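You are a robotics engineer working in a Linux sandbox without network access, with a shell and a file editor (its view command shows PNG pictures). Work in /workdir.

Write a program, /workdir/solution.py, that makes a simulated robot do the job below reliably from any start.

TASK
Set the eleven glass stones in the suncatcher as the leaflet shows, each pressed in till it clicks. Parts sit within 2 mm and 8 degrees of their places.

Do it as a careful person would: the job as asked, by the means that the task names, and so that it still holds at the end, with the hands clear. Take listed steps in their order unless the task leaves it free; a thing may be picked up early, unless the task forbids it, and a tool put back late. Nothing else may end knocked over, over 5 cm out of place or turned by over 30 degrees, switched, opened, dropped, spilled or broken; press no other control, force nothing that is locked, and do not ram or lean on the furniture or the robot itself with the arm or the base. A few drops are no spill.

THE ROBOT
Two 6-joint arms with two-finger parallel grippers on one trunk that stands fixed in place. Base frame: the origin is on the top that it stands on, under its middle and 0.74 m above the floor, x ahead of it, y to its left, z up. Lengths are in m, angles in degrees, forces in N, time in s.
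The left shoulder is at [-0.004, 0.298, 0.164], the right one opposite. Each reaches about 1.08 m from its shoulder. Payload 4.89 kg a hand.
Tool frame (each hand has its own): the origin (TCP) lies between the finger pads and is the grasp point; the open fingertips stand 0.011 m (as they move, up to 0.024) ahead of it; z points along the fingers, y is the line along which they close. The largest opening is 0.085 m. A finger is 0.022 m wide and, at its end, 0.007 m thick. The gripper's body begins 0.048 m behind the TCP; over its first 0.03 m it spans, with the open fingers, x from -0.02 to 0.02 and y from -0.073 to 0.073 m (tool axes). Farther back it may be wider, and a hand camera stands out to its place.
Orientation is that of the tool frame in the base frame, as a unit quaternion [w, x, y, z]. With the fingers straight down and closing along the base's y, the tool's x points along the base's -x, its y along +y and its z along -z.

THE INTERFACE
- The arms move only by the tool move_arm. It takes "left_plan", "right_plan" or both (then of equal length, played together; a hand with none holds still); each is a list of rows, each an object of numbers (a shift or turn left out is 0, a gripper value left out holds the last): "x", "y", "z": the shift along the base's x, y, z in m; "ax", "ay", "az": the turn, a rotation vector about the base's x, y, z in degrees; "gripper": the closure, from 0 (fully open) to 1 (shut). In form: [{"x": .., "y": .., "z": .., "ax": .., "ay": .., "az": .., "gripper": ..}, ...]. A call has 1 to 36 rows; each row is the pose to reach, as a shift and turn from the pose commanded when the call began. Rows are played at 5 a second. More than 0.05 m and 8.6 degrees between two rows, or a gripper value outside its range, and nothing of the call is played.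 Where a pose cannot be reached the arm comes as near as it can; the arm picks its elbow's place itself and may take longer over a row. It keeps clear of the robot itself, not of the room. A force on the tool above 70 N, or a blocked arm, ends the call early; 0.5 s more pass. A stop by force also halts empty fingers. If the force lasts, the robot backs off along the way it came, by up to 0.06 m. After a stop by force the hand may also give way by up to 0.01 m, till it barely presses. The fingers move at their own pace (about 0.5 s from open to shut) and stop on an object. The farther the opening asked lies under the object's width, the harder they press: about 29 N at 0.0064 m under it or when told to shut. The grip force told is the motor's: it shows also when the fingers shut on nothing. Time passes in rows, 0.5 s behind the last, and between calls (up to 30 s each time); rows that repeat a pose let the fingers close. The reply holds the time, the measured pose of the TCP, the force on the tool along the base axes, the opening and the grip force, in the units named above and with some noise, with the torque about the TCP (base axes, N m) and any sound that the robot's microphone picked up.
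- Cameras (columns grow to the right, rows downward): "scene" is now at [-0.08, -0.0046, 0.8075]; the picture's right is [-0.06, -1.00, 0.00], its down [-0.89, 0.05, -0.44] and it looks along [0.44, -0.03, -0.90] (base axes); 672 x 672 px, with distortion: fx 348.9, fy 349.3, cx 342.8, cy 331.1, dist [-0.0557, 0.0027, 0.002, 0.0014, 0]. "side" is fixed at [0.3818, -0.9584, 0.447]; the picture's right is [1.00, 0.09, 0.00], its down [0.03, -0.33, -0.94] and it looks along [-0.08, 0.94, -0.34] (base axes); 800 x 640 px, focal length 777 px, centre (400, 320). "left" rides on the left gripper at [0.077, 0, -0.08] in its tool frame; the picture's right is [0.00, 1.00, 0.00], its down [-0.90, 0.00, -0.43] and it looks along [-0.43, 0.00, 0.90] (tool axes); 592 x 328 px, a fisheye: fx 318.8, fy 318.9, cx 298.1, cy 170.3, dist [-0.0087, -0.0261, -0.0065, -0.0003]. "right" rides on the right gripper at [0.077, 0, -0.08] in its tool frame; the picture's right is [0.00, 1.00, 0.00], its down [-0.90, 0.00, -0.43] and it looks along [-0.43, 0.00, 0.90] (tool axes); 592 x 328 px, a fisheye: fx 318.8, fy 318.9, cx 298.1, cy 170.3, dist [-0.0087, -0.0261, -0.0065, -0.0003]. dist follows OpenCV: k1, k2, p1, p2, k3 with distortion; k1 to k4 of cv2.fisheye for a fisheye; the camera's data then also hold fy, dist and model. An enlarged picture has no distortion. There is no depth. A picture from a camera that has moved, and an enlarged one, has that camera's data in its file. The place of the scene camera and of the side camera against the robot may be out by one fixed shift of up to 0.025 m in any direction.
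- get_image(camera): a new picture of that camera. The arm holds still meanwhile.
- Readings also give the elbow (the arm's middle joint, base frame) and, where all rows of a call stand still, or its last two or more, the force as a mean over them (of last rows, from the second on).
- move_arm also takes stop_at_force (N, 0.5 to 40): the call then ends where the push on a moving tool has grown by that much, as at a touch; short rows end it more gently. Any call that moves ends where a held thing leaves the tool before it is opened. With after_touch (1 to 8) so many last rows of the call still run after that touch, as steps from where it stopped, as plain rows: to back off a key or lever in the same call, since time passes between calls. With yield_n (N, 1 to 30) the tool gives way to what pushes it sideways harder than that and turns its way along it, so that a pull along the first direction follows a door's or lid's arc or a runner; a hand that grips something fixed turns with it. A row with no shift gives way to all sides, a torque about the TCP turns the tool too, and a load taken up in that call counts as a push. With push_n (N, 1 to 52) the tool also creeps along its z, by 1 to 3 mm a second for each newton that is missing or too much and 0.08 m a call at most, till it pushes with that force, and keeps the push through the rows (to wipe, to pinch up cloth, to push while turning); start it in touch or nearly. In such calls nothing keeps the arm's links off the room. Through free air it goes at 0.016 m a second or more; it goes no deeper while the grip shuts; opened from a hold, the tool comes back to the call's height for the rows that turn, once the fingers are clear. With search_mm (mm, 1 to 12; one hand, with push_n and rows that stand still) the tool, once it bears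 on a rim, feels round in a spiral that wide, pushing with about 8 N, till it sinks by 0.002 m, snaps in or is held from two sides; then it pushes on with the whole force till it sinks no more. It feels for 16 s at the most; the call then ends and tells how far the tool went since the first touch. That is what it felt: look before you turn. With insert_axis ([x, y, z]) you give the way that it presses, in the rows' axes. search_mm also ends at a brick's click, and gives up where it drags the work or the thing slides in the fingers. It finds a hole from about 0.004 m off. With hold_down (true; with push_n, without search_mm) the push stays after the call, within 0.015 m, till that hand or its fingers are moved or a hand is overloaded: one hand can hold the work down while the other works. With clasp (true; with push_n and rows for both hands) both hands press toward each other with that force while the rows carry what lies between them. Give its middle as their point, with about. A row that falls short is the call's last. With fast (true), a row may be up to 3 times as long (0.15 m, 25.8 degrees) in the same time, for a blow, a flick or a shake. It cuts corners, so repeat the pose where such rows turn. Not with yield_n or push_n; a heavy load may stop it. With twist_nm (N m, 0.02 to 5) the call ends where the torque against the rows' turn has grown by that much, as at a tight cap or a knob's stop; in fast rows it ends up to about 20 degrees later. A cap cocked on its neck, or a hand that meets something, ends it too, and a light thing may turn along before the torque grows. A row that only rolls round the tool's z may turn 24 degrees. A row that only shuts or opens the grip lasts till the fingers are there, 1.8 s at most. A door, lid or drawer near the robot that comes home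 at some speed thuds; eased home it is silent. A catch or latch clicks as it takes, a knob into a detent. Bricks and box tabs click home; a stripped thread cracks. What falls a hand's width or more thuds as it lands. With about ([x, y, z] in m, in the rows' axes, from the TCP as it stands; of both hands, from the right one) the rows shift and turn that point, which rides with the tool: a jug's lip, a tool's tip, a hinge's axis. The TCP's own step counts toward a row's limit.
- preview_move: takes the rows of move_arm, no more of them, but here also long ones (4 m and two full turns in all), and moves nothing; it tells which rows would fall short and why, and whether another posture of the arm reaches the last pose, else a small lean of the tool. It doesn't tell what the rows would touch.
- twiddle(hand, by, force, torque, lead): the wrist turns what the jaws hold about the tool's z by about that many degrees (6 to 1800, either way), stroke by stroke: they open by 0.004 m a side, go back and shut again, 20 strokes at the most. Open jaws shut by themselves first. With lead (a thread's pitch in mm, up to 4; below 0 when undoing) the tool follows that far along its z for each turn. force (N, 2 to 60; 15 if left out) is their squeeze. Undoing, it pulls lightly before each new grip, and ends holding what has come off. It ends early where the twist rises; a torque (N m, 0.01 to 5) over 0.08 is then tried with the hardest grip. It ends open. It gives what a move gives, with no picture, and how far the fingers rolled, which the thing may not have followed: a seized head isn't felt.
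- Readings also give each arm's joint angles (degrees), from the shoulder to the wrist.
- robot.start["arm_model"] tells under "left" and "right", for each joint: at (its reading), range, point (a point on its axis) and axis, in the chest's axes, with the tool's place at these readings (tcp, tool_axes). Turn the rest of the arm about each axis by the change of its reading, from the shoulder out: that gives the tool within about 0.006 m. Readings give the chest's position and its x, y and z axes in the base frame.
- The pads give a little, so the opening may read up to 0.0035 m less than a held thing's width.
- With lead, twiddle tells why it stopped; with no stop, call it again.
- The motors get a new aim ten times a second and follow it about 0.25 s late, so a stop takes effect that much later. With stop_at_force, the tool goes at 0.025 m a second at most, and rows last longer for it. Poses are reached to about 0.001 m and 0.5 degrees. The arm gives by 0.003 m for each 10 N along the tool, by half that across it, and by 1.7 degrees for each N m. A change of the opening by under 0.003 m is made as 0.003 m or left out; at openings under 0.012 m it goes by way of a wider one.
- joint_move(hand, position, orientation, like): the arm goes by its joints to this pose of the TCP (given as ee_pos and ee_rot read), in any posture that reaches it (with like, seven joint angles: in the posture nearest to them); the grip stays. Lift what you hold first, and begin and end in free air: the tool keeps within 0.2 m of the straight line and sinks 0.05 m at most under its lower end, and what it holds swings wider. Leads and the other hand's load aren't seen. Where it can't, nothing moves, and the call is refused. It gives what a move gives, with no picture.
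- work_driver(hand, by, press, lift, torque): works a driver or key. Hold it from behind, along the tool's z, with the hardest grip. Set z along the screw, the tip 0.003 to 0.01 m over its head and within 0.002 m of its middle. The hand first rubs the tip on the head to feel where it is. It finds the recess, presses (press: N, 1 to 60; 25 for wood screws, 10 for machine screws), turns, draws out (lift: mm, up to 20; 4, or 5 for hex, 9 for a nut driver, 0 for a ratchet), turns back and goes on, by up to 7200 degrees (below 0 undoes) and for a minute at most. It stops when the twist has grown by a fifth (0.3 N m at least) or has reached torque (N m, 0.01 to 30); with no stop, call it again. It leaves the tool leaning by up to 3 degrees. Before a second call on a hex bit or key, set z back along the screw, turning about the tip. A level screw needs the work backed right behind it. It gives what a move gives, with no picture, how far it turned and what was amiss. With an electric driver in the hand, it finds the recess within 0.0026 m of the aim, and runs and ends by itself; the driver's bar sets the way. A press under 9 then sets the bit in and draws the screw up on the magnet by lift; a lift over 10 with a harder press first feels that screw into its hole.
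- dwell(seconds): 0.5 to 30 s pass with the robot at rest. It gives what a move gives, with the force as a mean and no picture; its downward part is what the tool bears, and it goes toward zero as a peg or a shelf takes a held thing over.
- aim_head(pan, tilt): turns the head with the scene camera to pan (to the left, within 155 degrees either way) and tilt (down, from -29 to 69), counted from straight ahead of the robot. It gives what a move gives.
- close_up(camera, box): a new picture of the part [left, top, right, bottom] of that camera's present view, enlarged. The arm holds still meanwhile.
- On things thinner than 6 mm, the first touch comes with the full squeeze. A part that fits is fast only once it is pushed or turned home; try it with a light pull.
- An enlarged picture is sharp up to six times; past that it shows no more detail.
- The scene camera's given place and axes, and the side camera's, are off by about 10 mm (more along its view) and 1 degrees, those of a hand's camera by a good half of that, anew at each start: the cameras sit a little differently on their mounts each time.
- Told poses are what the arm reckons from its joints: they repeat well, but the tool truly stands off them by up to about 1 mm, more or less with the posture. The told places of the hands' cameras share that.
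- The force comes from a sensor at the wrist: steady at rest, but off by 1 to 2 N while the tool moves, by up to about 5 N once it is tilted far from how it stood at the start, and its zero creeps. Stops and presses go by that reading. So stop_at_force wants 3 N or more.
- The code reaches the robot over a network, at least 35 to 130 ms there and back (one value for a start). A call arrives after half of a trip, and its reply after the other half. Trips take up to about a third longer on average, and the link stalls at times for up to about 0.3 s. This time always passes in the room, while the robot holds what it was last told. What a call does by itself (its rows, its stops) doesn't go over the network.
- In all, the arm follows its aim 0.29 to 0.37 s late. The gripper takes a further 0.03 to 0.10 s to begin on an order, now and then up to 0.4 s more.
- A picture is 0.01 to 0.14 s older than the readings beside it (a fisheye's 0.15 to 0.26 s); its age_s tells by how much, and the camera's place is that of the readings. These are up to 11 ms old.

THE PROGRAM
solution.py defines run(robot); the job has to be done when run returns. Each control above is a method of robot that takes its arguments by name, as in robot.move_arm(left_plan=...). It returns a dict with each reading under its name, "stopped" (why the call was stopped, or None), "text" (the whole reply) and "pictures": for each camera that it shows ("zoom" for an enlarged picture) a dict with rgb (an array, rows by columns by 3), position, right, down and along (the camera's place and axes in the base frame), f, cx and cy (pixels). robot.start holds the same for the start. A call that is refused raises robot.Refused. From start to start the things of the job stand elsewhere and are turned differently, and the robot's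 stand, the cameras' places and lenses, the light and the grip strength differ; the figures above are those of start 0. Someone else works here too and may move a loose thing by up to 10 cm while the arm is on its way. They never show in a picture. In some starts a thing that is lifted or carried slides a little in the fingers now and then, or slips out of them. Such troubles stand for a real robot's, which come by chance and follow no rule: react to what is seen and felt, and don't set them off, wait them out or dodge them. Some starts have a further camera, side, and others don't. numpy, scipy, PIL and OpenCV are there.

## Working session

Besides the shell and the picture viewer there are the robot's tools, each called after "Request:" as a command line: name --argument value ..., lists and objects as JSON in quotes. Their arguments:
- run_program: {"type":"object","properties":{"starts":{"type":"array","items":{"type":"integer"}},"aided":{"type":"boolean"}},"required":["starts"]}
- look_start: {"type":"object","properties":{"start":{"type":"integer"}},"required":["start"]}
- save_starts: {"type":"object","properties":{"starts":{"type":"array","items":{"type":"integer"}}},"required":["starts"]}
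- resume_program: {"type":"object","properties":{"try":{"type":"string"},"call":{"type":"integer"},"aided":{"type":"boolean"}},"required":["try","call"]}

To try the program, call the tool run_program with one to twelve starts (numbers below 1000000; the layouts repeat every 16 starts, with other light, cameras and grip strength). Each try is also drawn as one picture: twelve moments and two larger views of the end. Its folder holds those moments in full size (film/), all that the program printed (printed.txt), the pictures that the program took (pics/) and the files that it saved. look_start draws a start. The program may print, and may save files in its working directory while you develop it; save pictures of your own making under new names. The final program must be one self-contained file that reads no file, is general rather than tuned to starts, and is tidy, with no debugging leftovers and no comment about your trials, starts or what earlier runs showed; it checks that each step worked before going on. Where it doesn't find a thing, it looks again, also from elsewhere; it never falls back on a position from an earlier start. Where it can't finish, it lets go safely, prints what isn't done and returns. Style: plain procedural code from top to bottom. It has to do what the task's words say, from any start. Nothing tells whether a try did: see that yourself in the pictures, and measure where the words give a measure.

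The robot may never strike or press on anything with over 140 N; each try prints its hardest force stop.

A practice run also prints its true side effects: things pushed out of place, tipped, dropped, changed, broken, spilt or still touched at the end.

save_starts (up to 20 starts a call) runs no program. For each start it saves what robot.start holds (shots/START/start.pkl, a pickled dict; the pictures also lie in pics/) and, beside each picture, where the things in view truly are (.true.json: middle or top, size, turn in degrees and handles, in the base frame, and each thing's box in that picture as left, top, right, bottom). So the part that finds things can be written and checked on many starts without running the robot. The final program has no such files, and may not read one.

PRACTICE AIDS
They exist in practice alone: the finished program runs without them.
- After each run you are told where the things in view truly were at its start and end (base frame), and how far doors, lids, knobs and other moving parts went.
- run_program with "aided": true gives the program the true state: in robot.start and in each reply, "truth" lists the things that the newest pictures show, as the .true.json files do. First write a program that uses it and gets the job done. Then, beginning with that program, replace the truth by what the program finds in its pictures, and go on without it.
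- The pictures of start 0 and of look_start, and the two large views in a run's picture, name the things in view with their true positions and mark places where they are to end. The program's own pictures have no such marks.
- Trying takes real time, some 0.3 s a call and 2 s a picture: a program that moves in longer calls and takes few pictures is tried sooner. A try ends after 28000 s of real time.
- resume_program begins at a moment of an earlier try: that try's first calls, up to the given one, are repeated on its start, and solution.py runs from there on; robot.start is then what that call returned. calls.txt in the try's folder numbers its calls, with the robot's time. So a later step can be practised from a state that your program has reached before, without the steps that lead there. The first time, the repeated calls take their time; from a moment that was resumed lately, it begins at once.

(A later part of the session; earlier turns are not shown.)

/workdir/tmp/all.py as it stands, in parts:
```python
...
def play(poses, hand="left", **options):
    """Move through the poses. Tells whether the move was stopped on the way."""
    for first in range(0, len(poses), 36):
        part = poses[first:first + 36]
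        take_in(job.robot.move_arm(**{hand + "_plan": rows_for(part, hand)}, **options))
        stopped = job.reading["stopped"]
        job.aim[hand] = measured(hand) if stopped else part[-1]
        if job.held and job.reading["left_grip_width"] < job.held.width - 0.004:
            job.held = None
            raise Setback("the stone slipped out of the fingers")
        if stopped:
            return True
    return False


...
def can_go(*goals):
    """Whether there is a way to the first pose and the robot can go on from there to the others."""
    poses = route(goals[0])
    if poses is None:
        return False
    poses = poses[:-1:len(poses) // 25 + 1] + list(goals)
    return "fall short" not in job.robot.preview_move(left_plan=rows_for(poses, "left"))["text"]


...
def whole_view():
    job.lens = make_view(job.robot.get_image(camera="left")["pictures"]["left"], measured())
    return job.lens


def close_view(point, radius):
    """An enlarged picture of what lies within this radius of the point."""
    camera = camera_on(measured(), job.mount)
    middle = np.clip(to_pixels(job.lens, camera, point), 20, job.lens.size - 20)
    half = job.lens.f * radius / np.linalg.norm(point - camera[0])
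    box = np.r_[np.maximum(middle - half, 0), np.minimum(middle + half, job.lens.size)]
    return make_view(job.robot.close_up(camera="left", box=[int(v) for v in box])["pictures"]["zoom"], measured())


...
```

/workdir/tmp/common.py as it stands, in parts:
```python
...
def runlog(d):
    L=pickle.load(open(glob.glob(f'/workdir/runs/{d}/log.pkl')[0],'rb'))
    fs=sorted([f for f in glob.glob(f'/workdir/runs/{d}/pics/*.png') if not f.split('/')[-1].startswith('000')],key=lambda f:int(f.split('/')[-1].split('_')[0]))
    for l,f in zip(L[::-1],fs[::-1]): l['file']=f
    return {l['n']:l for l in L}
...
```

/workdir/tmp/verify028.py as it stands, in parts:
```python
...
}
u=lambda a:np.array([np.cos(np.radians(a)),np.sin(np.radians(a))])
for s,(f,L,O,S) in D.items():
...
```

Request:
run_program --starts '[597,1001,1002,1003,1008,1012,1013,1014,1015,1020,1028,1030]'

```text
start 597: the program ran to its end; ended at 529 s after 363 calls; force stops 0; side effects: none; picture: runs/030_start597/film.png
truly, at the start (base frame, m): suncatcher frame middle [0.28, 0.03, 0.003], turned -61.0 degrees; large round stone middle [0.259, -0.237, 0.016], turned -161.0 degrees; oval stone middle [0.304, -0.156, 0.016], turned -11.0 degrees; oval stone middle [0.313, -0.302, 0.016], turned -69.0 degrees; oval stone middle [0.289, -0.359, 0.016], turned -133.0 degrees; oval stone middle [0.396, -0.229, 0.008], turned 78.0 degrees; oval stone middle [0.223, -0.182, 0.016], turned -163.0 degrees; small round stone middle [0.217, -0.245, 0.016], turned 89.0 degrees; small round stone middle [0.203, -0.348, 0.016], turned 106.0 degrees; small round stone middle [0.368, -0.309, 0.008], turned 95.0 degrees; small round stone middle [0.332, -0.216, 0.016], turned 10.0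 degrees; small round stone middle [0.336, -0.347, 0.016], turned -4.0 degrees; leaflet middle [0.528, 0.056, 0.133], turned -90.0 degrees; teal t-shirt middle [0.33, -0.487, 0.032], its own corners (two of the hem, then the upper outer ends) [[0.335, -0.566, 0.001], [0.326, -0.494, 0.001], [0.428, -0.437, 0.001], [0.253, -0.542, 0.001]], the middle of its top edge [0.352, -0.403, 0.005], 20% lying open; white bead board middle [0.249, -0.25, 0.004], turned -86.0 degrees; window handle middle [0.679, -0.293, 0.587], turned to 0.0 degrees (shut 0.0, open 90.0)
truly, at the end (base frame, m): suncatcher frame middle [0.313, 0.094, 0.003], turned -62.0 degrees; large round stone middle [0.306, 0.09, 0.011], turned -160.0 degrees; oval stone middle [0.299, 0.133, 0.011], turned 99.0 degrees; oval stone middle [0.287, 0.052, 0.011], turned -116.0 degrees; oval stone middle [0.337, 0.06, 0.011], turned 135.0 degrees; oval stone middle [0.263, 0.096, 0.011], turned 171.0 degrees; oval stone middle [0.344, 0.11, 0.011], turned -152.0 degrees; small round stone middle [0.335, 0.149, 0.011], turned -102.0 degrees; small round stone middle [0.247, 0.06, 0.011], turned 100.0 degrees; small round stone middle [0.317, 0.025, 0.011], turned 174.0 degrees; small round stone middle [0.259, 0.136, 0.011], turned -104.0 degrees; small round stone middle [0.371, 0.081, 0.011], turned -24.0 degrees; leaflet middle [0.528, 0.056, 0.133], turned -90.0 degrees; white bead board middle [0.249, -0.25, 0.004], turned -86.0 degrees; purple cloth middle [0.417, 0.484, 0.016], its own corners [[0.383, 0.596, 0.001], [0.329, 0.461, 0.013], [0.391, 0.326, 0.022], [0.528, 0.507, 0.001]], 37% lying open
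truly, parts that move: window handle turns from 0 (shut) to 90 (open) degrees: 0 at the start, 0 to 0 on the way, 0 at the end
Setback: the frame is not where it was.
All eleven stones are set.

start 1001: the program ran to its end; ended at 580 s after 402 calls; force stops 0; side effects: none; picture: runs/030_start1001/film.png
truly, at the start (base frame, m): suncatcher frame middle [0.267, 0.059, 0.003], turned -104.0 degrees; large round stone middle [0.273, -0.202, 0.016], turned -49.0 degrees; oval stone middle [0.357, -0.107, 0.016], turned -135.0 degrees; oval stone middle [0.354, -0.229, 0.016], turned 28.0 degrees; oval stone middle [0.373, -0.166, 0.012], turned 111.0 degrees; oval stone middle [0.264, -0.089, 0.016], turned 68.0 degrees; oval stone middle [0.169, -0.226, 0.014], turned 148.0 degrees; small round stone middle [0.237, -0.141, 0.016], turned 168.0 degrees; small round stone middle [0.295, -0.135, 0.016], turned 63.0 degrees; small round stone middle [0.157, -0.183, 0.008], turned 12.0 degrees; small round stone middle [0.379, -0.301, 0.008], turned 22.0 degrees; small round stone middle [0.22, -0.309, 0.016], turned -19.0 degrees; leaflet middle [0.511, 0.064, 0.133], turned -90.0 degrees; teal t-shirt middle [0.33, -0.437, 0.032], its own corners (two of the hem, then the upper outer ends) [[0.335, -0.516, 0.001], [0.326, -0.444, 0.001], [0.428, -0.387, 0.001], [0.253, -0.492, 0.001]], the middle of its top edge [0.352, -0.353, 0.005], 20% lying open; white bead board middle [0.269, -0.19, 0.004], turned -90.0 degrees; window handle middle [0.679, -0.243, 0.587], turned to 0.0 degrees (shut 0.0, open 90.0)
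truly, at the end (base frame, m): suncatcher frame middle [0.268, 0.059, 0.003], turned -104.0 degrees; large round stone middle [0.26, 0.061, 0.011], turned -47.0 degrees; oval stone middle [0.232, 0.094, 0.011], turned 130.0 degrees; oval stone middle [0.283, 0.098, 0.011], turned 59.0 degrees; oval stone middle [0.22, 0.045, 0.011], turned 22.0 degrees; oval stone middle [0.263, 0.019, 0.011], turned 94.0 degrees; oval stone middle [0.302, 0.051, 0.011], turned 166.0 degrees; small round stone middle [0.303, 0.011, 0.011], turned 169.0 degrees; small round stone middle [0.321, 0.086, 0.011], turned 59.0 degrees; small round stone middle [0.196, 0.077, 0.011], turned 2.0 degrees; small round stone middle [0.225, 0.005, 0.011], turned 66.0 degrees; small round stone middle [0.255, 0.127, 0.011], turned -96.0 degrees; leaflet middle [0.511, 0.064, 0.133], turned -90.0 degrees; white bead board middle [0.269, -0.19, 0.004], turned -90.0 degrees
truly, parts that move: window handle turns from 0 (shut) to 90 (open) degrees: 0 at the start, 0 to 0 on the way, 0 at the end
Setback: the fingers did not close on the small stone as they should.
All eleven stones are set.

start 1002: the program ran to its end; ended at 497 s after 346 calls; force stops 0; side effects: none; picture: runs/030_start1002/film.png
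truly, at the start (base frame, m): suncatcher frame middle [0.28, 0.144, 0.003], turned 66.0 degrees; large round stone middle [0.259, -0.273, 0.016], turned 63.0 degrees; oval stone middle [0.442, -0.121, 0.008], turned 58.0 degrees; oval stone middle [0.345, -0.086, 0.016], turned -153.0 degrees; oval stone middle [0.474, -0.23, 0.008], turned -2.0 degrees; oval stone middle [0.352, -0.16, 0.016], turned -5.0 degrees; oval stone middle [0.257, -0.22, 0.016], turned 5.0 degrees; small round stone middle [0.441, -0.296, 0.008], turned -36.0 degrees; small round stone middle [0.202, -0.135, 0.009], turned -174.0 degrees; small round stone middle [0.403, -0.178, 0.016], turned 46.0 degrees; small round stone middle [0.351, -0.216, 0.016], turned -95.0 degrees; small round stone middle [0.288, -0.16, 0.016], turned -10.0 degrees; window handle middle [0.729, -0.243, 0.587], turned to 0.0 degrees (shut 0.0, open 90.0); leaflet middle [0.579, 0.031, 0.133], turned -90.0 degrees; teal t-shirt middle [0.38, -0.437, 0.032], its own corners (two of the hem, then the upper outer ends) [[0.385, -0.516, 0.001], [0.376, -0.444, 0.001], [0.478, -0.387, 0.001], [0.303, -0.492, 0.001]], the middle of its top edge [0.402, -0.353, 0.005], 20% lying open
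truly, at the end (base frame, m): suncatcher frame middle [0.279, 0.144, 0.003], turned 66.0 degrees; large round stone middle [0.286, 0.141, 0.011], turned 65.0 degrees; oval stone middle [0.247, 0.158, 0.011], turned -24.0 degrees; oval stone middle [0.329, 0.15, 0.011], turned 12.0 degrees; oval stone middle [0.258, 0.109, 0.011], turned -130.0 degrees; oval stone middle [0.308, 0.103, 0.011], turned -60.0 degrees; oval stone middle [0.291, 0.183, 0.011], turned 84.0 degrees; small round stone middle [0.347, 0.114, 0.011], turned 67.0 degrees; small round stone middle [0.222, 0.127, 0.011], turned 25.0 degrees; small round stone middle [0.28, 0.075, 0.011], turned 40.0 degrees; small round stone middle [0.331, 0.19, 0.011], turned 76.0 degrees; small round stone middle [0.254, 0.198, 0.011], turned 3.0 degrees; leaflet middle [0.579, 0.031, 0.133], turned -90.0 degrees; white bead board middle [0.319, -0.19, 0.004], turned -90.0 degrees
truly, parts that move: window handle turns from 0 (shut) to 90 (open) degrees: 0 at the start, 0 to 0 on the way, 0 at the end
All eleven stones are set.

start 1003: the program ran to its end; ended at 573 s after 392 calls; force stops 0; side effects: none; picture: runs/030_start1003/film.png
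truly, at the start (base frame, m): suncatcher frame middle [0.23, 0.112, 0.003], turned 144.0 degrees; large round stone middle [0.372, -0.173, 0.013], turned 162.0 degrees; oval stone middle [0.274, -0.168, 0.016], turned 151.0 degrees; oval stone middle [0.33, -0.11, 0.016], turned 86.0 degrees; oval stone middle [0.401, -0.308, 0.008], turned -22.0 degrees; oval stone middle [0.155, -0.158, 0.008], turned -145.0 degrees; oval stone middle [0.217, -0.189, 0.016], turned -22.0 degrees; small round stone middle [0.331, -0.338, 0.008], turned -114.0 degrees; small round stone middle [0.286, -0.28, 0.016], turned 96.0 degrees; small round stone middle [0.399, -0.235, 0.008], turned -5.0 degrees; small round stone middle [0.235, -0.265, 0.016], turned -148.0 degrees; small round stone middle [0.194, -0.26, 0.016], turned -152.0 degrees; leaflet middle [0.517, 0.024, 0.133], turned -87.0 degrees; window handle middle [0.679, -0.244, 0.587], turned to 0.0 degrees (shut 0.0, open 90.0); teal t-shirt middle [0.33, -0.437, 0.032], its own corners (two of the hem, then the upper outer ends) [[0.334, -0.516, 0.001], [0.326, -0.444, 0.001], [0.428, -0.388, 0.001], [0.253, -0.492, 0.001]], the middle of its top edge [0.352, -0.353, 0.005], 20% lying open
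truly, at the end (base frame, m): suncatcher frame middle [0.229, 0.113, 0.003], turned 144.0 degrees; large round stone middle [0.234, 0.119, 0.011], turned 168.0 degrees; oval stone middle [0.233, 0.162, 0.011], turned -90.0 degrees; oval stone middle [0.275, 0.133, 0.011], turned 18.0 degrees; oval stone middle [0.209, 0.084, 0.011], turned -125.0 degrees; oval stone middle [0.259, 0.085, 0.011], turned 127.0 degrees; oval stone middle [0.193, 0.132, 0.011], turned 162.0 degrees; small round stone middle [0.195, 0.173, 0.011], turned -137.0 degrees; small round stone middle [0.171, 0.099, 0.011], turned -40.0 degrees; small round stone middle [0.272, 0.173, 0.011], turned -3.0 degrees; small round stone middle [0.234, 0.053, 0.011], turned -33.0 degrees; small round stone middle [0.297, 0.1, 0.011], turned -8.0 degrees; leaflet middle [0.517, 0.024, 0.133], turned -87.0 degrees; white bead board middle [0.269, -0.19, 0.004], turned -90.0 degrees
truly, parts that move: window handle turns from 0 (shut) to 90 (open) degrees: 0 at the start, 0 to 0 on the way, 0 at the end
All eleven stones are set.

start 1008: the program ran to its end; ended at 536 s after 369 calls; force stops 0; side effects: none; picture: runs/030_start1008/film.png
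truly, at the start (base frame, m): suncatcher frame middle [0.311, 0.131, 0.003], turned 33.0 degrees; large round stone middle [0.42, -0.109, 0.014], turned -78.0 degrees; oval stone middle [0.453, -0.303, 0.008], turned -64.0 degrees; oval stone middle [0.263, -0.313, 0.016], turned -162.0 degrees; oval stone middle [0.311, -0.144, 0.016], turned 54.0 degrees; oval stone middle [0.226, -0.086, 0.016], turned -154.0 degrees; oval stone middle [0.353, -0.28, 0.016], turned -140.0 degrees; small round stone middle [0.339, -0.206, 0.016], turned -32.0 degrees; small round stone middle [0.459, -0.209, 0.008], turned 89.0 degrees; small round stone middle [0.365, -0.141, 0.016], turned -168.0 degrees; small round stone middle [0.255, -0.255, 0.016], turned -99.0 degrees; small round stone middle [0.438, -0.177, 0.008], turned 82.0 degrees; leaflet middle [0.578, 0.035, 0.133], turned -92.0 degrees; teal t-shirt middle [0.38, -0.437, 0.032], its own corners (two of the hem, then the upper outer ends) [[0.385, -0.516, 0.001], [0.376, -0.444, 0.001], [0.478, -0.387, 0.001], [0.303, -0.492, 0.001]], the middle of its top edge [0.402, -0.353, 0.005], 20% lying open; window handle middle [0.729, -0.243, 0.587], turned to 0.0 degrees (shut 0.0, open 90.0)
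truly, at the end (base frame, m): suncatcher frame middle [0.31, 0.133, 0.003], turned 32.0 degrees; large round stone middle [0.314, 0.126, 0.011], turned -73.0 degrees; oval stone middle [0.272, 0.115, 0.011], turned -166.0 degrees; oval stone middle [0.311, 0.083, 0.011], turned -93.0 degrees; oval stone middle [0.354, 0.11, 0.011], turned -22.0 degrees; oval stone middle [0.291, 0.162, 0.011], turned -57.0 degrees; oval stone middle [0.341, 0.159, 0.011], turned 50.0 degrees; small round stone middle [0.318, 0.191, 0.011], turned -29.0 degrees; small round stone middle [0.378, 0.142, 0.011], turned 51.0 degrees; small round stone middle [0.272, 0.075, 0.011], turned 79.0 degrees; small round stone middle [0.253, 0.15, 0.011], turned 32.0 degrees; small round stone middle [0.349, 0.07, 0.011], turned 62.0 degrees; leaflet middle [0.578, 0.035, 0.133], turned -92.0 degrees; white bead board middle [0.319, -0.19, 0.004], turned -90.0 degrees
truly, parts that move: window handle turns from 0 (shut) to 90 (open) degrees: 0 at the start, 0 to 0 on the way, 0 at the end
All eleven stones are set.

start 1012: the program ran to its end; ended at 482 s after 349 calls; force stops 0; side effects: none; picture: runs/030_start1012/film.png
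truly, at the start (base frame, m): suncatcher frame middle [0.181, 0.165, 0.003], turned 49.0 degrees; large round stone middle [0.088, -0.125, 0.008], turned -10.0 degrees; oval stone middle [0.328, -0.098, 0.012], turned -163.0 degrees; oval stone middle [0.221, -0.069, 0.016], turned 159.0 degrees; oval stone middle [0.173, -0.246, 0.016], turned -118.0 degrees; oval stone middle [0.219, -0.129, 0.016], turned 113.0 degrees; oval stone middle [0.199, -0.19, 0.016], turned 167.0 degrees; small round stone middle [0.223, -0.249, 0.016], turned 73.0 degrees; small round stone middle [0.351, -0.177, 0.008], turned 20.0 degrees; small round stone middle [0.284, -0.249, 0.016], turned -42.0 degrees; small round stone middle [0.345, -0.251, 0.008], turned 68.0 degrees; small round stone middle [0.174, -0.074, 0.016], turned 89.0 degrees; leaflet middle [0.479, 0.066, 0.133], turned -89.0 degrees; window handle middle [0.629, -0.193, 0.587], turned to 0.0 degrees (shut 0.0, open 90.0); teal t-shirt middle [0.28, -0.387, 0.032], its own corners (two of the hem, then the upper outer ends) [[0.285, -0.466, 0.001], [0.276, -0.394, 0.001], [0.378, -0.337, 0.001], [0.203, -0.442, 0.001]], the middle of its top edge [0.302, -0.303, 0.005], 20% lying open
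truly, at the end (base frame, m): suncatcher frame middle [0.182, 0.163, 0.003], turned 49.0 degrees; large round stone middle [0.188, 0.158, 0.011], turned -15.0 degrees; oval stone middle [0.205, 0.197, 0.011], turned -112.0 degrees; oval stone middle [0.231, 0.154, 0.011], turned -5.0 degrees; oval stone middle [0.197, 0.116, 0.011], turned -77.0 degrees; oval stone middle [0.155, 0.186, 0.011], turned 138.0 degrees; oval stone middle [0.151, 0.136, 0.011], turned 31.0 degrees; small round stone middle [0.162, 0.097, 0.011], turned 59.0 degrees; small round stone middle [0.238, 0.115, 0.011], turned -2.0 degrees; small round stone middle [0.173, 0.222, 0.011], turned 119.0 degrees; small round stone middle [0.122, 0.164, 0.011], turned -72.0 degrees; small round stone middle [0.244, 0.192, 0.011], turned 178.0 degrees; leaflet middle [0.479, 0.066, 0.133], turned -89.0 degrees; white bead board middle [0.219, -0.14, 0.004], turned -90.0 degrees
truly, parts that move: window handle turns from 0 (shut) to 90 (open) degrees: 0 at the start, 0 to 0 on the way, 0 at the end
All eleven stones are set.

start 1013: the program ran to its end; ended at 517 s after 362 calls; force stops 0; side effects: none; picture: runs/030_start1013/film.png
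truly, at the start (base frame, m): suncatcher frame middle [0.28, 0.03, 0.003], turned -61.0 degrees; large round stone middle [0.259, -0.237, 0.016], turned -161.0 degrees; oval stone middle [0.304, -0.156, 0.016], turned -11.0 degrees; oval stone middle [0.313, -0.302, 0.016], turned -69.0 degrees; oval stone middle [0.289, -0.359, 0.016], turned -133.0 degrees; oval stone middle [0.396, -0.229, 0.008], turned 78.0 degrees; oval stone middle [0.223, -0.182, 0.016], turned -163.0 degrees; small round stone middle [0.217, -0.245, 0.016], turned 89.0 degrees; small round stone middle [0.203, -0.348, 0.016], turned 106.0 degrees; small round stone middle [0.368, -0.309, 0.008], turned 95.0 degrees; small round stone middle [0.332, -0.216, 0.016], turned 10.0 degrees; small round stone middle [0.336, -0.347, 0.016], turned -4.0 degrees; teal t-shirt middle [0.33, -0.487, 0.032], its own corners (two of the hem, then the upper outer ends) [[0.335, -0.566, 0.001], [0.326, -0.494, 0.001], [0.428, -0.437, 0.001], [0.253, -0.542, 0.001]], the middle of its top edge [0.352, -0.403, 0.005], 20% lying open; leaflet middle [0.528, 0.056, 0.133], turned -90.0 degrees; white bead board middle [0.249, -0.25, 0.004], turned -86.0 degrees; window handle middle [0.679, -0.293, 0.587], turned to 0.0 degrees (shut 0.0, open 90.0)
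truly, at the end (base frame, m): suncatcher frame middle [0.226, 0.0, 0.003], turned -59.0 degrees; large round stone middle [0.219, -0.004, 0.011], turned -156.0 degrees; oval stone middle [0.21, 0.038, 0.011], turned 101.0 degrees; oval stone middle [0.202, -0.044, 0.011], turned -114.0 degrees; oval stone middle [0.251, -0.033, 0.011], turned 139.0 degrees; oval stone middle [0.176, 0.0, 0.011], turned 170.0 degrees; oval stone middle [0.256, 0.018, 0.011], turned -150.0 degrees; small round stone middle [0.245, 0.056, 0.011], turned 38.0 degrees; small round stone middle [0.162, -0.038, 0.011], turned 92.0 degrees; small round stone middle [0.234, -0.069, 0.011], turned 154.0 degrees; small round stone middle [0.17, 0.039, 0.011], turned -71.0 degrees; small round stone middle [0.285, -0.01, 0.011], turned -10.0 degrees; white bead board middle [0.249, -0.25, 0.004], turned -86.0 degrees; leaflet middle [0.528, 0.056, 0.133], turned -90.0 degrees
truly, parts that move: window handle turns from 0 (shut) to 90 (open) degrees: 0 at the start, 0 to 0 on the way, 0 at the end
Setback: the frame is not where it was.
All eleven stones are set.

start 1014: the program ran to its end; ended at 548 s after 388 calls; force stops 0; side effects: none; picture: runs/030_start1014/film.png
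truly, at the start (base frame, m): suncatcher frame middle [0.195, 0.091, 0.003], turned -135.0 degrees; large round stone middle [0.111, -0.167, 0.012], turned 155.0 degrees; oval stone middle [0.331, -0.136, 0.008], turned -105.0 degrees; oval stone middle [0.28, -0.109, 0.016], turned -153.0 degrees; oval stone middle [0.333, -0.185, 0.008], turned 4.0 degrees; oval stone middle [0.296, -0.233, 0.016], turned -92.0 degrees; oval stone middle [0.349, -0.234, 0.008], turned 132.0 degrees; small round stone middle [0.23, -0.173, 0.016], turned -115.0 degrees; small round stone middle [0.223, -0.132, 0.016], turned -65.0 degrees; small round stone middle [0.219, -0.1, 0.016], turned -1.0 degrees; small round stone middle [0.171, -0.193, 0.016], turned 49.0 degrees; small round stone middle [0.255, -0.287, 0.016], turned -86.0 degrees; leaflet middle [0.463, 0.084, 0.133], turned -90.0 degrees; window handle middle [0.629, -0.244, 0.587], turned to 0.0 degrees (shut 0.0, open 90.0); teal t-shirt middle [0.28, -0.437, 0.032], its own corners (two of the hem, then the upper outer ends) [[0.284, -0.516, 0.001], [0.276, -0.444, 0.001], [0.378, -0.388, 0.001], [0.203, -0.492, 0.001]], the middle of its top edge [0.302, -0.353, 0.005], 20% lying open
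truly, at the end (base frame, m): suncatcher frame middle [0.194, 0.09, 0.003], turned -135.0 degrees; large round stone middle [0.188, 0.096, 0.011], turned 147.0 degrees; oval stone middle [0.227, 0.116, 0.011], turned 27.0 degrees; oval stone middle [0.219, 0.066, 0.011], turned 136.0 degrees; oval stone middle [0.146, 0.102, 0.011], turned 173.0 degrees; oval stone middle [0.181, 0.138, 0.011], turned 99.0 degrees; oval stone middle [0.169, 0.057, 0.011], turned 64.0 degrees; small round stone middle [0.13, 0.065, 0.011], turned 118.0 degrees; small round stone middle [0.254, 0.086, 0.011], turned 45.0 degrees; small round stone middle [0.199, 0.031, 0.011], turned -5.0 degrees; small round stone middle [0.218, 0.155, 0.011], turned 47.0 degrees; small round stone middle [0.141, 0.142, 0.011], turned -74.0 degrees; leaflet middle [0.463, 0.084, 0.133], turned -90.0 degrees; white bead board middle [0.219, -0.19, 0.004], turned -90.0 degrees
truly, parts that move: window handle turns from 0 (shut) to 90 (open) degrees: 0 at the start, 0 to 0 on the way, 0 at the end
Setback: the oval stone is not where it was seen.
All eleven stones are set.

start 1015: the program ran to its end; ended at 517 s after 360 calls; force stops 0; side effects: none; picture: runs/030_start1015/film.png
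truly, at the start (base frame, m): suncatcher frame middle [0.176, 0.116, 0.003], turned -165.0 degrees; large round stone middle [0.119, -0.272, 0.014], turned -154.0 degrees; oval stone middle [0.352, -0.208, 0.008], turned 23.0 degrees; oval stone middle [0.317, -0.108, 0.016], turned 17.0 degrees; oval stone middle [0.205, -0.133, 0.016], turned -31.0 degrees; oval stone middle [0.354, -0.264, 0.008], turned -14.0 degrees; oval stone middle [0.172, -0.282, 0.016], turned 99.0 degrees; small round stone middle [0.26, -0.185, 0.016], turned 88.0 degrees; small round stone middle [0.16, -0.133, 0.016], turned -170.0 degrees; small round stone middle [0.269, -0.238, 0.016], turned -24.0 degrees; small round stone middle [0.238, -0.091, 0.016], turned 82.0 degrees; small round stone middle [0.109, -0.105, 0.008], turned -25.0 degrees; leaflet middle [0.469, 0.067, 0.133], turned -86.0 degrees; teal t-shirt middle [0.28, -0.437, 0.032], its own corners (two of the hem, then the upper outer ends) [[0.284, -0.516, 0.001], [0.276, -0.444, 0.001], [0.378, -0.388, 0.001], [0.203, -0.492, 0.001]], the middle of its top edge [0.302, -0.353, 0.005], 20% lying open
truly, at the end (base frame, m): suncatcher frame middle [0.17, 0.093, 0.003], turned -164.0 degrees; large round stone middle [0.168, 0.101, 0.011], turned -164.0 degrees; oval stone middle [0.132, 0.077, 0.011], turned -147.0 degrees; oval stone middle [0.182, 0.141, 0.011], turned -110.0 degrees; oval stone middle [0.21, 0.099, 0.011], turned 178.0 degrees; oval stone middle [0.179, 0.059, 0.011], turned -73.0 degrees; oval stone middle [0.134, 0.127, 0.011], turned 141.0 degrees; small round stone middle [0.222, 0.137, 0.011], turned -138.0 degrees; small round stone middle [0.102, 0.103, 0.011], turned 148.0 degrees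; small round stone middle [0.219, 0.06, 0.011], turned -16.0 degrees; small round stone middle [0.15, 0.164, 0.011], turned -17.0 degrees; small round stone middle [0.145, 0.039, 0.011], turned 17.0 degrees; leaflet middle [0.469, 0.067, 0.133], turned -86.0 degrees; white bead board middle [0.219, -0.19, 0.004], turned -90.0 degrees
All eleven stones are set.

start 1020: the program ran to its end; ended at 496 s after 347 calls; force stops 0; side effects: none; picture: runs/030_start1020/film.png
truly, at the start (base frame, m): suncatcher frame middle [0.193, 0.084, 0.003], turned -179.0 degrees; large round stone middle [0.268, -0.172, 0.016], turned 147.0 degrees; oval stone middle [0.23, -0.106, 0.016], turned 78.0 degrees; oval stone middle [0.281, -0.22, 0.016], turned 7.0 degrees; oval stone middle [0.232, -0.267, 0.016], turned -87.0 degrees; oval stone middle [0.157, -0.1, 0.016], turned 13.0 degrees; oval stone middle [0.345, -0.235, 0.008], turned 69.0 degrees; small round stone middle [0.327, -0.123, 0.008], turned 34.0 degrees; small round stone middle [0.143, -0.202, 0.016], turned -77.0 degrees; small round stone middle [0.313, -0.303, 0.016], turned -87.0 degrees; small round stone middle [0.166, -0.31, 0.016], turned 13.0 degrees; small round stone middle [0.359, -0.159, 0.008], turned 87.0 degrees; leaflet middle [0.477, 0.054, 0.133], turned -92.0 degrees; teal t-shirt middle [0.28, -0.437, 0.032], its own corners (two of the hem, then the upper outer ends) [[0.285, -0.516, 0.001], [0.276, -0.444, 0.001], [0.378, -0.387, 0.001], [0.203, -0.492, 0.001]], the middle of its top edge [0.302, -0.353, 0.005], 20% lying open; window handle middle [0.629, -0.243, 0.587], turned to 0.0 degrees (shut 0.0, open 90.0); white bead board middle [0.219, -0.19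, 0.004], turned -90.0 degrees
truly, at the end (base frame, m): suncatcher frame middle [0.193, 0.084, 0.003], turned -179.0 degrees; large round stone middle [0.193, 0.092, 0.011], turned 144.0 degrees; oval stone middle [0.153, 0.078, 0.011], turned -162.0 degrees; oval stone middle [0.218, 0.127, 0.011], turned 54.0 degrees; oval stone middle [0.194, 0.049, 0.011], turned -90.0 degrees; oval stone middle [0.234, 0.079, 0.011], turned -18.0 degrees; oval stone middle [0.168, 0.126, 0.011], turned 127.0 degrees; small round stone middle [0.233, 0.039, 0.011], turned 15.0 degrees; small round stone middle [0.13, 0.112, 0.011], turned -140.0 degrees; small round stone middle [0.193, 0.158, 0.011], turned -106.0 degrees; small round stone middle [0.155, 0.038, 0.011], turned 16.0 degrees; small round stone middle [0.256, 0.113, 0.011], turned 175.0 degrees; leaflet middle [0.477, 0.054, 0.133], turned -92.0 degrees; white bead board middle [0.219, -0.19, 0.004], turned -90.0 degrees
truly, parts that move: window handle turns from 0 (shut) to 90 (open) degrees: 0 at the start, 0 to 0 on the way, 0 at the end
All eleven stones are set.

start 1028: the program ran to its end; ended at 555 s after 405 calls; force stops 0; side effects: none; picture: runs/030_start1028/film.png
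truly, at the start (base frame, m): suncatcher frame middle [0.181, 0.165, 0.003], turned 49.0 degrees; large round stone middle [0.088, -0.125, 0.008], turned -10.0 degrees; oval stone middle [0.328, -0.098, 0.012], turned -163.0 degrees; oval stone middle [0.221, -0.069, 0.016], turned 159.0 degrees; oval stone middle [0.173, -0.246, 0.016], turned -118.0 degrees; oval stone middle [0.219, -0.129, 0.016], turned 113.0 degrees; oval stone middle [0.199, -0.19, 0.016], turned 167.0 degrees; small round stone middle [0.223, -0.249, 0.016], turned 73.0 degrees; small round stone middle [0.351, -0.177, 0.008], turned 20.0 degrees; small round stone middle [0.284, -0.249, 0.016], turned -42.0 degrees; small round stone middle [0.345, -0.251, 0.008], turned 68.0 degrees; small round stone middle [0.174, -0.074, 0.016], turned 89.0 degrees; leaflet middle [0.479, 0.066, 0.133], turned -89.0 degrees; teal t-shirt middle [0.28, -0.387, 0.032], its own corners (two of the hem, then the upper outer ends) [[0.284, -0.466, 0.001], [0.276, -0.394, 0.001], [0.378, -0.338, 0.001], [0.203, -0.442, 0.001]], the middle of its top edge [0.302, -0.303, 0.005], 20% lying open; window handle middle [0.629, -0.194, 0.587], turned to 0.0 degrees (shut 0.0, open 90.0); white bead board middle [0.219, -0.14, 0.004], turned -90.0 degrees
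truly, at the end (base frame, m): suncatcher frame middle [0.18, 0.163, 0.003], turned 52.0 degrees; large round stone middle [0.186, 0.158, 0.011], turned -1.0 degrees; oval stone middle [0.201, 0.198, 0.011], turned -112.0 degrees; oval stone middle [0.229, 0.156, 0.011], turned -3.0 degrees; oval stone middle [0.198, 0.116, 0.011], turned -74.0 degrees; oval stone middle [0.152, 0.185, 0.011], turned 141.0 degrees; oval stone middle [0.15, 0.134, 0.011], turned -147.0 degrees; small round stone middle [0.163, 0.096, 0.011], turned 1.0 degrees; small round stone middle [0.12, 0.161, 0.011], turned 76.0 degrees; small round stone middle [0.168, 0.221, 0.011], turned 112.0 degrees; small round stone middle [0.241, 0.194, 0.011], turned 151.0 degrees; small round stone middle [0.238, 0.117, 0.011], turned -177.0 degrees; leaflet middle [0.479, 0.066, 0.133], turned -89.0 degrees; white bead board middle [0.219, -0.14, 0.004], turned -90.0 degrees
truly, parts that move: window handle turns from 0 (shut) to 90 (open) degrees: 0 at the start, 0 to 0 on the way, 0 at the end
Setback: the fingers did not close on the small stone as they should.
All eleven stones are set.

start 1030: the program ran to its end; ended at 546 s after 369 calls; force stops 0; side effects: none; picture: runs/030_start1030/film.png
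truly, at the start (base frame, m): suncatcher frame middle [0.195, 0.091, 0.003], turned -135.0 degrees; large round stone middle [0.111, -0.167, 0.012], turned 155.0 degrees; oval stone middle [0.331, -0.136, 0.008], turned -105.0 degrees; oval stone middle [0.28, -0.109, 0.016], turned -153.0 degrees; oval stone middle [0.333, -0.185, 0.008], turned 4.0 degrees; oval stone middle [0.296, -0.233, 0.016], turned -92.0 degrees; oval stone middle [0.349, -0.234, 0.008], turned 132.0 degrees; small round stone middle [0.23, -0.173, 0.016], turned -115.0 degrees; small round stone middle [0.223, -0.132, 0.016], turned -65.0 degrees; small round stone middle [0.219, -0.1, 0.016], turned -1.0 degrees; small round stone middle [0.171, -0.193, 0.016], turned 49.0 degrees; small round stone middle [0.255, -0.287, 0.016], turned -86.0 degrees; leaflet middle [0.463, 0.084, 0.133], turned -90.0 degrees; window handle middle [0.629, -0.244, 0.587], turned to 0.0 degrees (shut 0.0, open 90.0)
truly, at the end (base frame, m): suncatcher frame middle [0.193, 0.091, 0.003], turned -135.0 degrees; large round stone middle [0.187, 0.097, 0.011], turned 155.0 degrees; oval stone middle [0.168, 0.058, 0.011], turned -116.0 degrees; oval stone middle [0.226, 0.116, 0.011], turned 27.0 degrees; oval stone middle [0.218, 0.066, 0.011], turned -45.0 degrees; oval stone middle [0.181, 0.139, 0.011], turned 99.0 degrees; oval stone middle [0.145, 0.103, 0.011], turned -10.0 degrees; small round stone middle [0.129, 0.067, 0.011], turned -126.0 degrees; small round stone middle [0.253, 0.087, 0.011], turned -63.0 degrees; small round stone middle [0.198, 0.032, 0.011], turned -7.0 degrees; small round stone middle [0.141, 0.143, 0.011], turned -67.0 degrees; small round stone middle [0.217, 0.156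, 0.011], turned 93.0 degrees; leaflet middle [0.463, 0.084, 0.133], turned -90.0 degrees; white bead board middle [0.219, -0.192, 0.004], turned -90.0 degrees
truly, parts that move: window handle turns from 0 (shut) to 90 (open) degrees: 0 at the start, 0 to 0 on the way, 0 at the end
All eleven stones are set.
```

```bash
cd /workdir; python3 - <<'EOF'
src=open('tmp/verify028.py').read()
body=src[src.index('u=lambda'):]
import numpy as np
D={
597:((313,94,-62),(306,90),[(299,133,99),(287,52,-116),(337,60,135),(263,96,171),(344,110,-152)],[(335,149),(247,60),(317,25),(259,136),(371,81)]),
1001:((268,59,-104),(260,61),[(232,94,130),(283,98,59),(220,45,22),(263,19,94),(302,51,166)],[(303,11),(321,86),(196,77),(225,5),(255,127)]),
1002:((279,144,66),(286,141),[(247,158,-24),(329,150,12),(258,109,-130),(308,103,-60),(291,183,84)],[(347,114),(222,127),(280,75),(331,190),(254,198)]),
1003:((229,113,144),(234,119),[(233,162,-90),(275,133,18),(209,84,-125),(259,85,127),(193,132,162)],[(195,173),(171,99),(272,173),(234,53),(297,100)]),
1008:((310,133,32),(314,126),[(272,115,-166),(311,83,-93),(354,110,-22),(291,162,-57),(341,159,50)],[(318,191),(378,142),(272,75),(253,150),(349,70)]),
1012:((182,163,49),(188,158),[(205,197,-112),(231,154,-5),(197,116,-77),(155,186,138),(151,136,31)],[(162,97),(238,115),(173,222),(122,164),(244,192)]),
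1013:((226,0,-59),(219,-4),[(210,38,101),(202,-44,-114),(251,-33,139),(176,0,170),(256,18,-150)],[(245,56),(162,-38),(234,-69),(170,39),(285,-10)]),
1014:((194,90,-135),(188,96),[(227,116,27),(219,66,136),(146,102,173),(181,138,99),(169,57,64)],[(130,65),(254,86),(199,31),(218,155),(141,142)]),
1015:((170,93,-164),(168,101),[(132,77,-147),(182,141,-110),(210,99,178),(179,59,-73),(134,127,141)],[(222,137),(102,103),(219,60),(150,164),(145,39)]),
1020:((193,84,-179),(193,92),[(153,78,-162),(218,127,54),(194,49,-90),(234,79,-18),(168,126,127)],[(233,39),(130,112),(193,158),(155,38),(256,113)]),
1028:((180,163,52),(186,158),[(201,198,-112),(229,156,-3),(198,116,-74),(152,185,141),(150,134,-147)],[(163,96),(120,161),(168,221),(241,194),(238,117)]),
1030:((193,91,-135),(187,97),[(168,58,-116),(226,116,27),(218,66,-45),(181,139,99),(145,103,-10)],[(129,67),(253,87),(198,32),(141,143),(217,156)]),
512:((310,132,33),(315,125),[(313,82,-93),(273,113,16),(355,109,-21),(342,158,-129),(291,161,-57)],[(253,148),(378,142),(273,73),(318,191),(351,69)]),
529:((210,132,63),(217,128),[(224,170,80),(179,148,-28),(259,134,-174),(236,90,-63),(186,98,45)],[(152,118),(206,63),(264,174),(187,187),(276,98)]),
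546:((241,135,-111),(234,138),[(274,123,-22),(210,174,123),(231,95,87),(261,172,-127),(192,127,-164)],[(297,155),(172,162),(270,83),(192,87),(237,204)]),
563:((181,182,27),(185,175),[(142,168,-172),(215,205,44),(223,155,-28),(178,132,-100),(166,213,-63)],[(214,115),(126,205),(196,240),(138,128),(250,184)]),
580:((181,165,51),(187,159),[(203,199,-112),(230,157,177),(198,118,-75),(154,187,141),(151,136,32)],[(163,98),(238,117),(170,223),(121,163),(243,195)]),
'597a':((281,29,-61),(274,25),[(311,46,29),(231,30,173),(256,-14,-115),(266,67,-79),(305,-4,137)],[(225,70),(216,-7),(339,17),(302,85),(287,-40)]),
614:((195,92,-135),(189,98),[(170,60,-116),(227,118,-153),(219,68,-44),(182,140,100),(146,104,-9)],[(130,68),(254,88),(200,33),(142,144),(218,157)]),
631:((261,144,-168),(259,152),[(222,131,-151),(277,191,66),(302,147,173),(268,110,-79),(227,181,137)],[(308,107),(193,159),(316,184),(246,217),(232,92)]),
652:((191,86,180),(191,95),[(151,81,-162),(217,129,54),(191,52,-90),(232,81,-19),(166,129,126)],[(230,41),(153,41),(192,161),(129,115),(254,115)]),
669:((286,180,7),(287,172),[(316,141,-47),(245,180,-11),(281,215,-82),(326,190,25),(266,134,61)],[(295,107),(319,230),(227,144),(242,220),(352,160)]),
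686:((191,98,-158),(188,106),[(198,148,-104),(231,109,-176),(204,66,110),(151,129,-33),(155,79,-141)],[(244,71),(172,42),(122,102),(239,149),(163,167)]),
703:((377,163,-155),(374,171),[(381,213,-100),(342,141,-136),(336,191,-29),(392,132,-64),(416,176,-172)],[(432,139),(308,162),(422,216),(362,106),(345,230)]),
}
exec(body)
import glob,cv2
rows=[]
for d in ('030_start597','030_start1013'):
    L=[l.split() for l in open(f'/workdir/runs/{d}/calls.txt') if l[0].isdigit()]
    ab={'move_arm':'m','close_up':'Z','get_image':'G','preview_move':'p'}
    print(d,' '.join((l[0] if ab.get(l[3])=='G' else '')+ab.get(l[3],l[3]) for l in L if len(l)>3)[:330])
    fs=sorted(f for f in glob.glob(f'runs/{d}/pics/*.png') if '000_' not in f)
    k=[i for i,f in enumerate(fs) if 'left' in f][5]
    ims=[]
    for f in fs[k-5:k]:
        im=cv2.imread(f); s=min(300/im.shape[1],260/im.shape[0]); im=cv2.resize(im,None,fx=s,fy=s)
        c=np.zeros((260,300,3),np.uint8); c[:im.shape[0],:im.shape[1]]=im
        cv2.putText(c,d[4:]+' '+f.split('/')[-1],(4,16),0,0.5,(0,255,0),1); ims.append(c)
    rows.append(np.hstack(ims))
cv2.imwrite('tmp/sheet_moved.png',np.vstack(rows))
EOF
```

```text
597 max off 1.0 mm max oval turn 1 deg 5 5
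1001 max off 1.0 mm max oval turn 1 deg 5 5
1002 max off 0.7 mm max oval turn 2 deg 5 5
1003 max off 1.1 mm max oval turn 1 deg 5 5
1008 max off 1.4 mm max oval turn 1 deg 5 5
1012 max off 0.7 mm max oval turn 1 deg 5 5
1013 max off 0.9 mm max oval turn 5 deg 5 5
1014 max off 0.9 mm max oval turn 2 deg 5 5
1015 max off 0.8 mm max oval turn 1 deg 5 5
1020 max off 1.3 mm max oval turn 1 deg 5 5
1028 max off 1.0 mm max oval turn 2 deg 5 5
1030 max off 0.8 mm max oval turn 1 deg 5 5
512 max off 1.2 mm max oval turn 1 deg 5 5
529 max off 1.2 mm max oval turn 3 deg 5 5
546 max off 0.8 mm max oval turn 2 deg 5 5
563 max off 1.2 mm max oval turn 1 deg 5 5
580 max off 1.5 mm max oval turn 1 deg 5 5
597a max off 0.7 mm max oval turn 0 deg 5 5
614 max off 1.4 mm max oval turn 1 deg 5 5
631 max off 1.0 mm max oval turn 1 deg 5 5
652 max off 1.4 mm max oval turn 1 deg 5 5
669 max off 0.8 mm max oval turn 1 deg 5 5
686 max off 1.2 mm max oval turn 2 deg 5 5
703 max off 1.1 mm max oval turn 1 deg 5 5
030_start597 m m m m m 6G m 8G m 10G m 12G m 14G p m Z p m Z p m Z p m Z p m Z p m Z m m m m 37G m 39G m 41G m 43G m 45G p m Z m p m Z p m Z m p m Z m m m m m Z p m Z m m m m m m m p m Z p m Z m p m Z m m m m m Z p m Z m m m m m m m p m Z p m Z m p m Z m m m m m Z p m Z m m m m m m m p m Z p m Z m p m Z m m m m m Z p m Z m m m m m m m p m Z 
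030_start1013 m m m m m 6G m 8G m 10G m 12G m 14G p m Z p m Z p m Z p m Z p m Z p m Z m m m m 37G m 39G m 41G m 43G m 45G p m Z m p m Z p m Z m p m Z m m m m m Z p m Z m m m m m m m p m Z p m Z m p m Z m m m m m Z p m Z m m m m m m m p m Z p m Z m p m Z m m m m m Z p m Z m m m m m m m p m Z p m Z m p m Z m m m m m Z p m Z m m m m m m m p m Z 
```

View /workdir/tmp/sheet_moved.png

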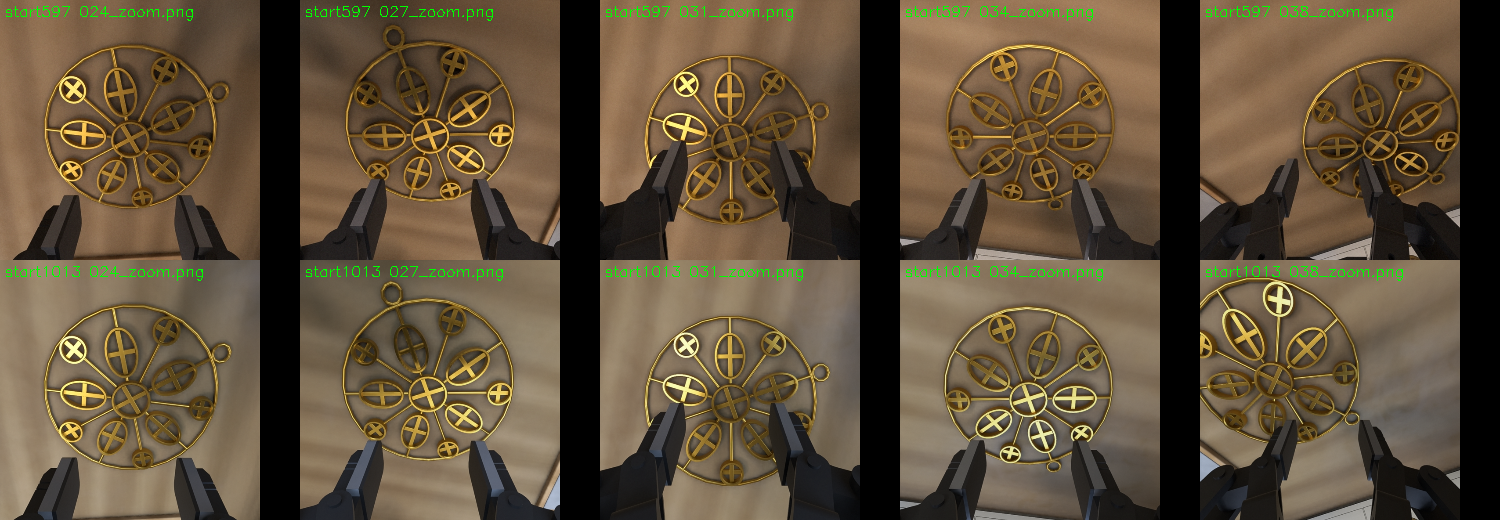

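```bash
cd /workdir; cmp solution.py runs/030_start1030/solution.py && echo same; grep -c "_Spy\|trace.txt\|pickle\|truth" solution.py; awk 'length>120' solution.py | wc -l; grep -n "print(" solution.py
```

```text
same
0
0
1539:            print(f"Setback: {setback}.")
1546:        print("All eleven stones are set.")
1548:        print("Not done: " + (f"still to set: {', '.join(empty)}." if empty else "the last check did not pass."))
```

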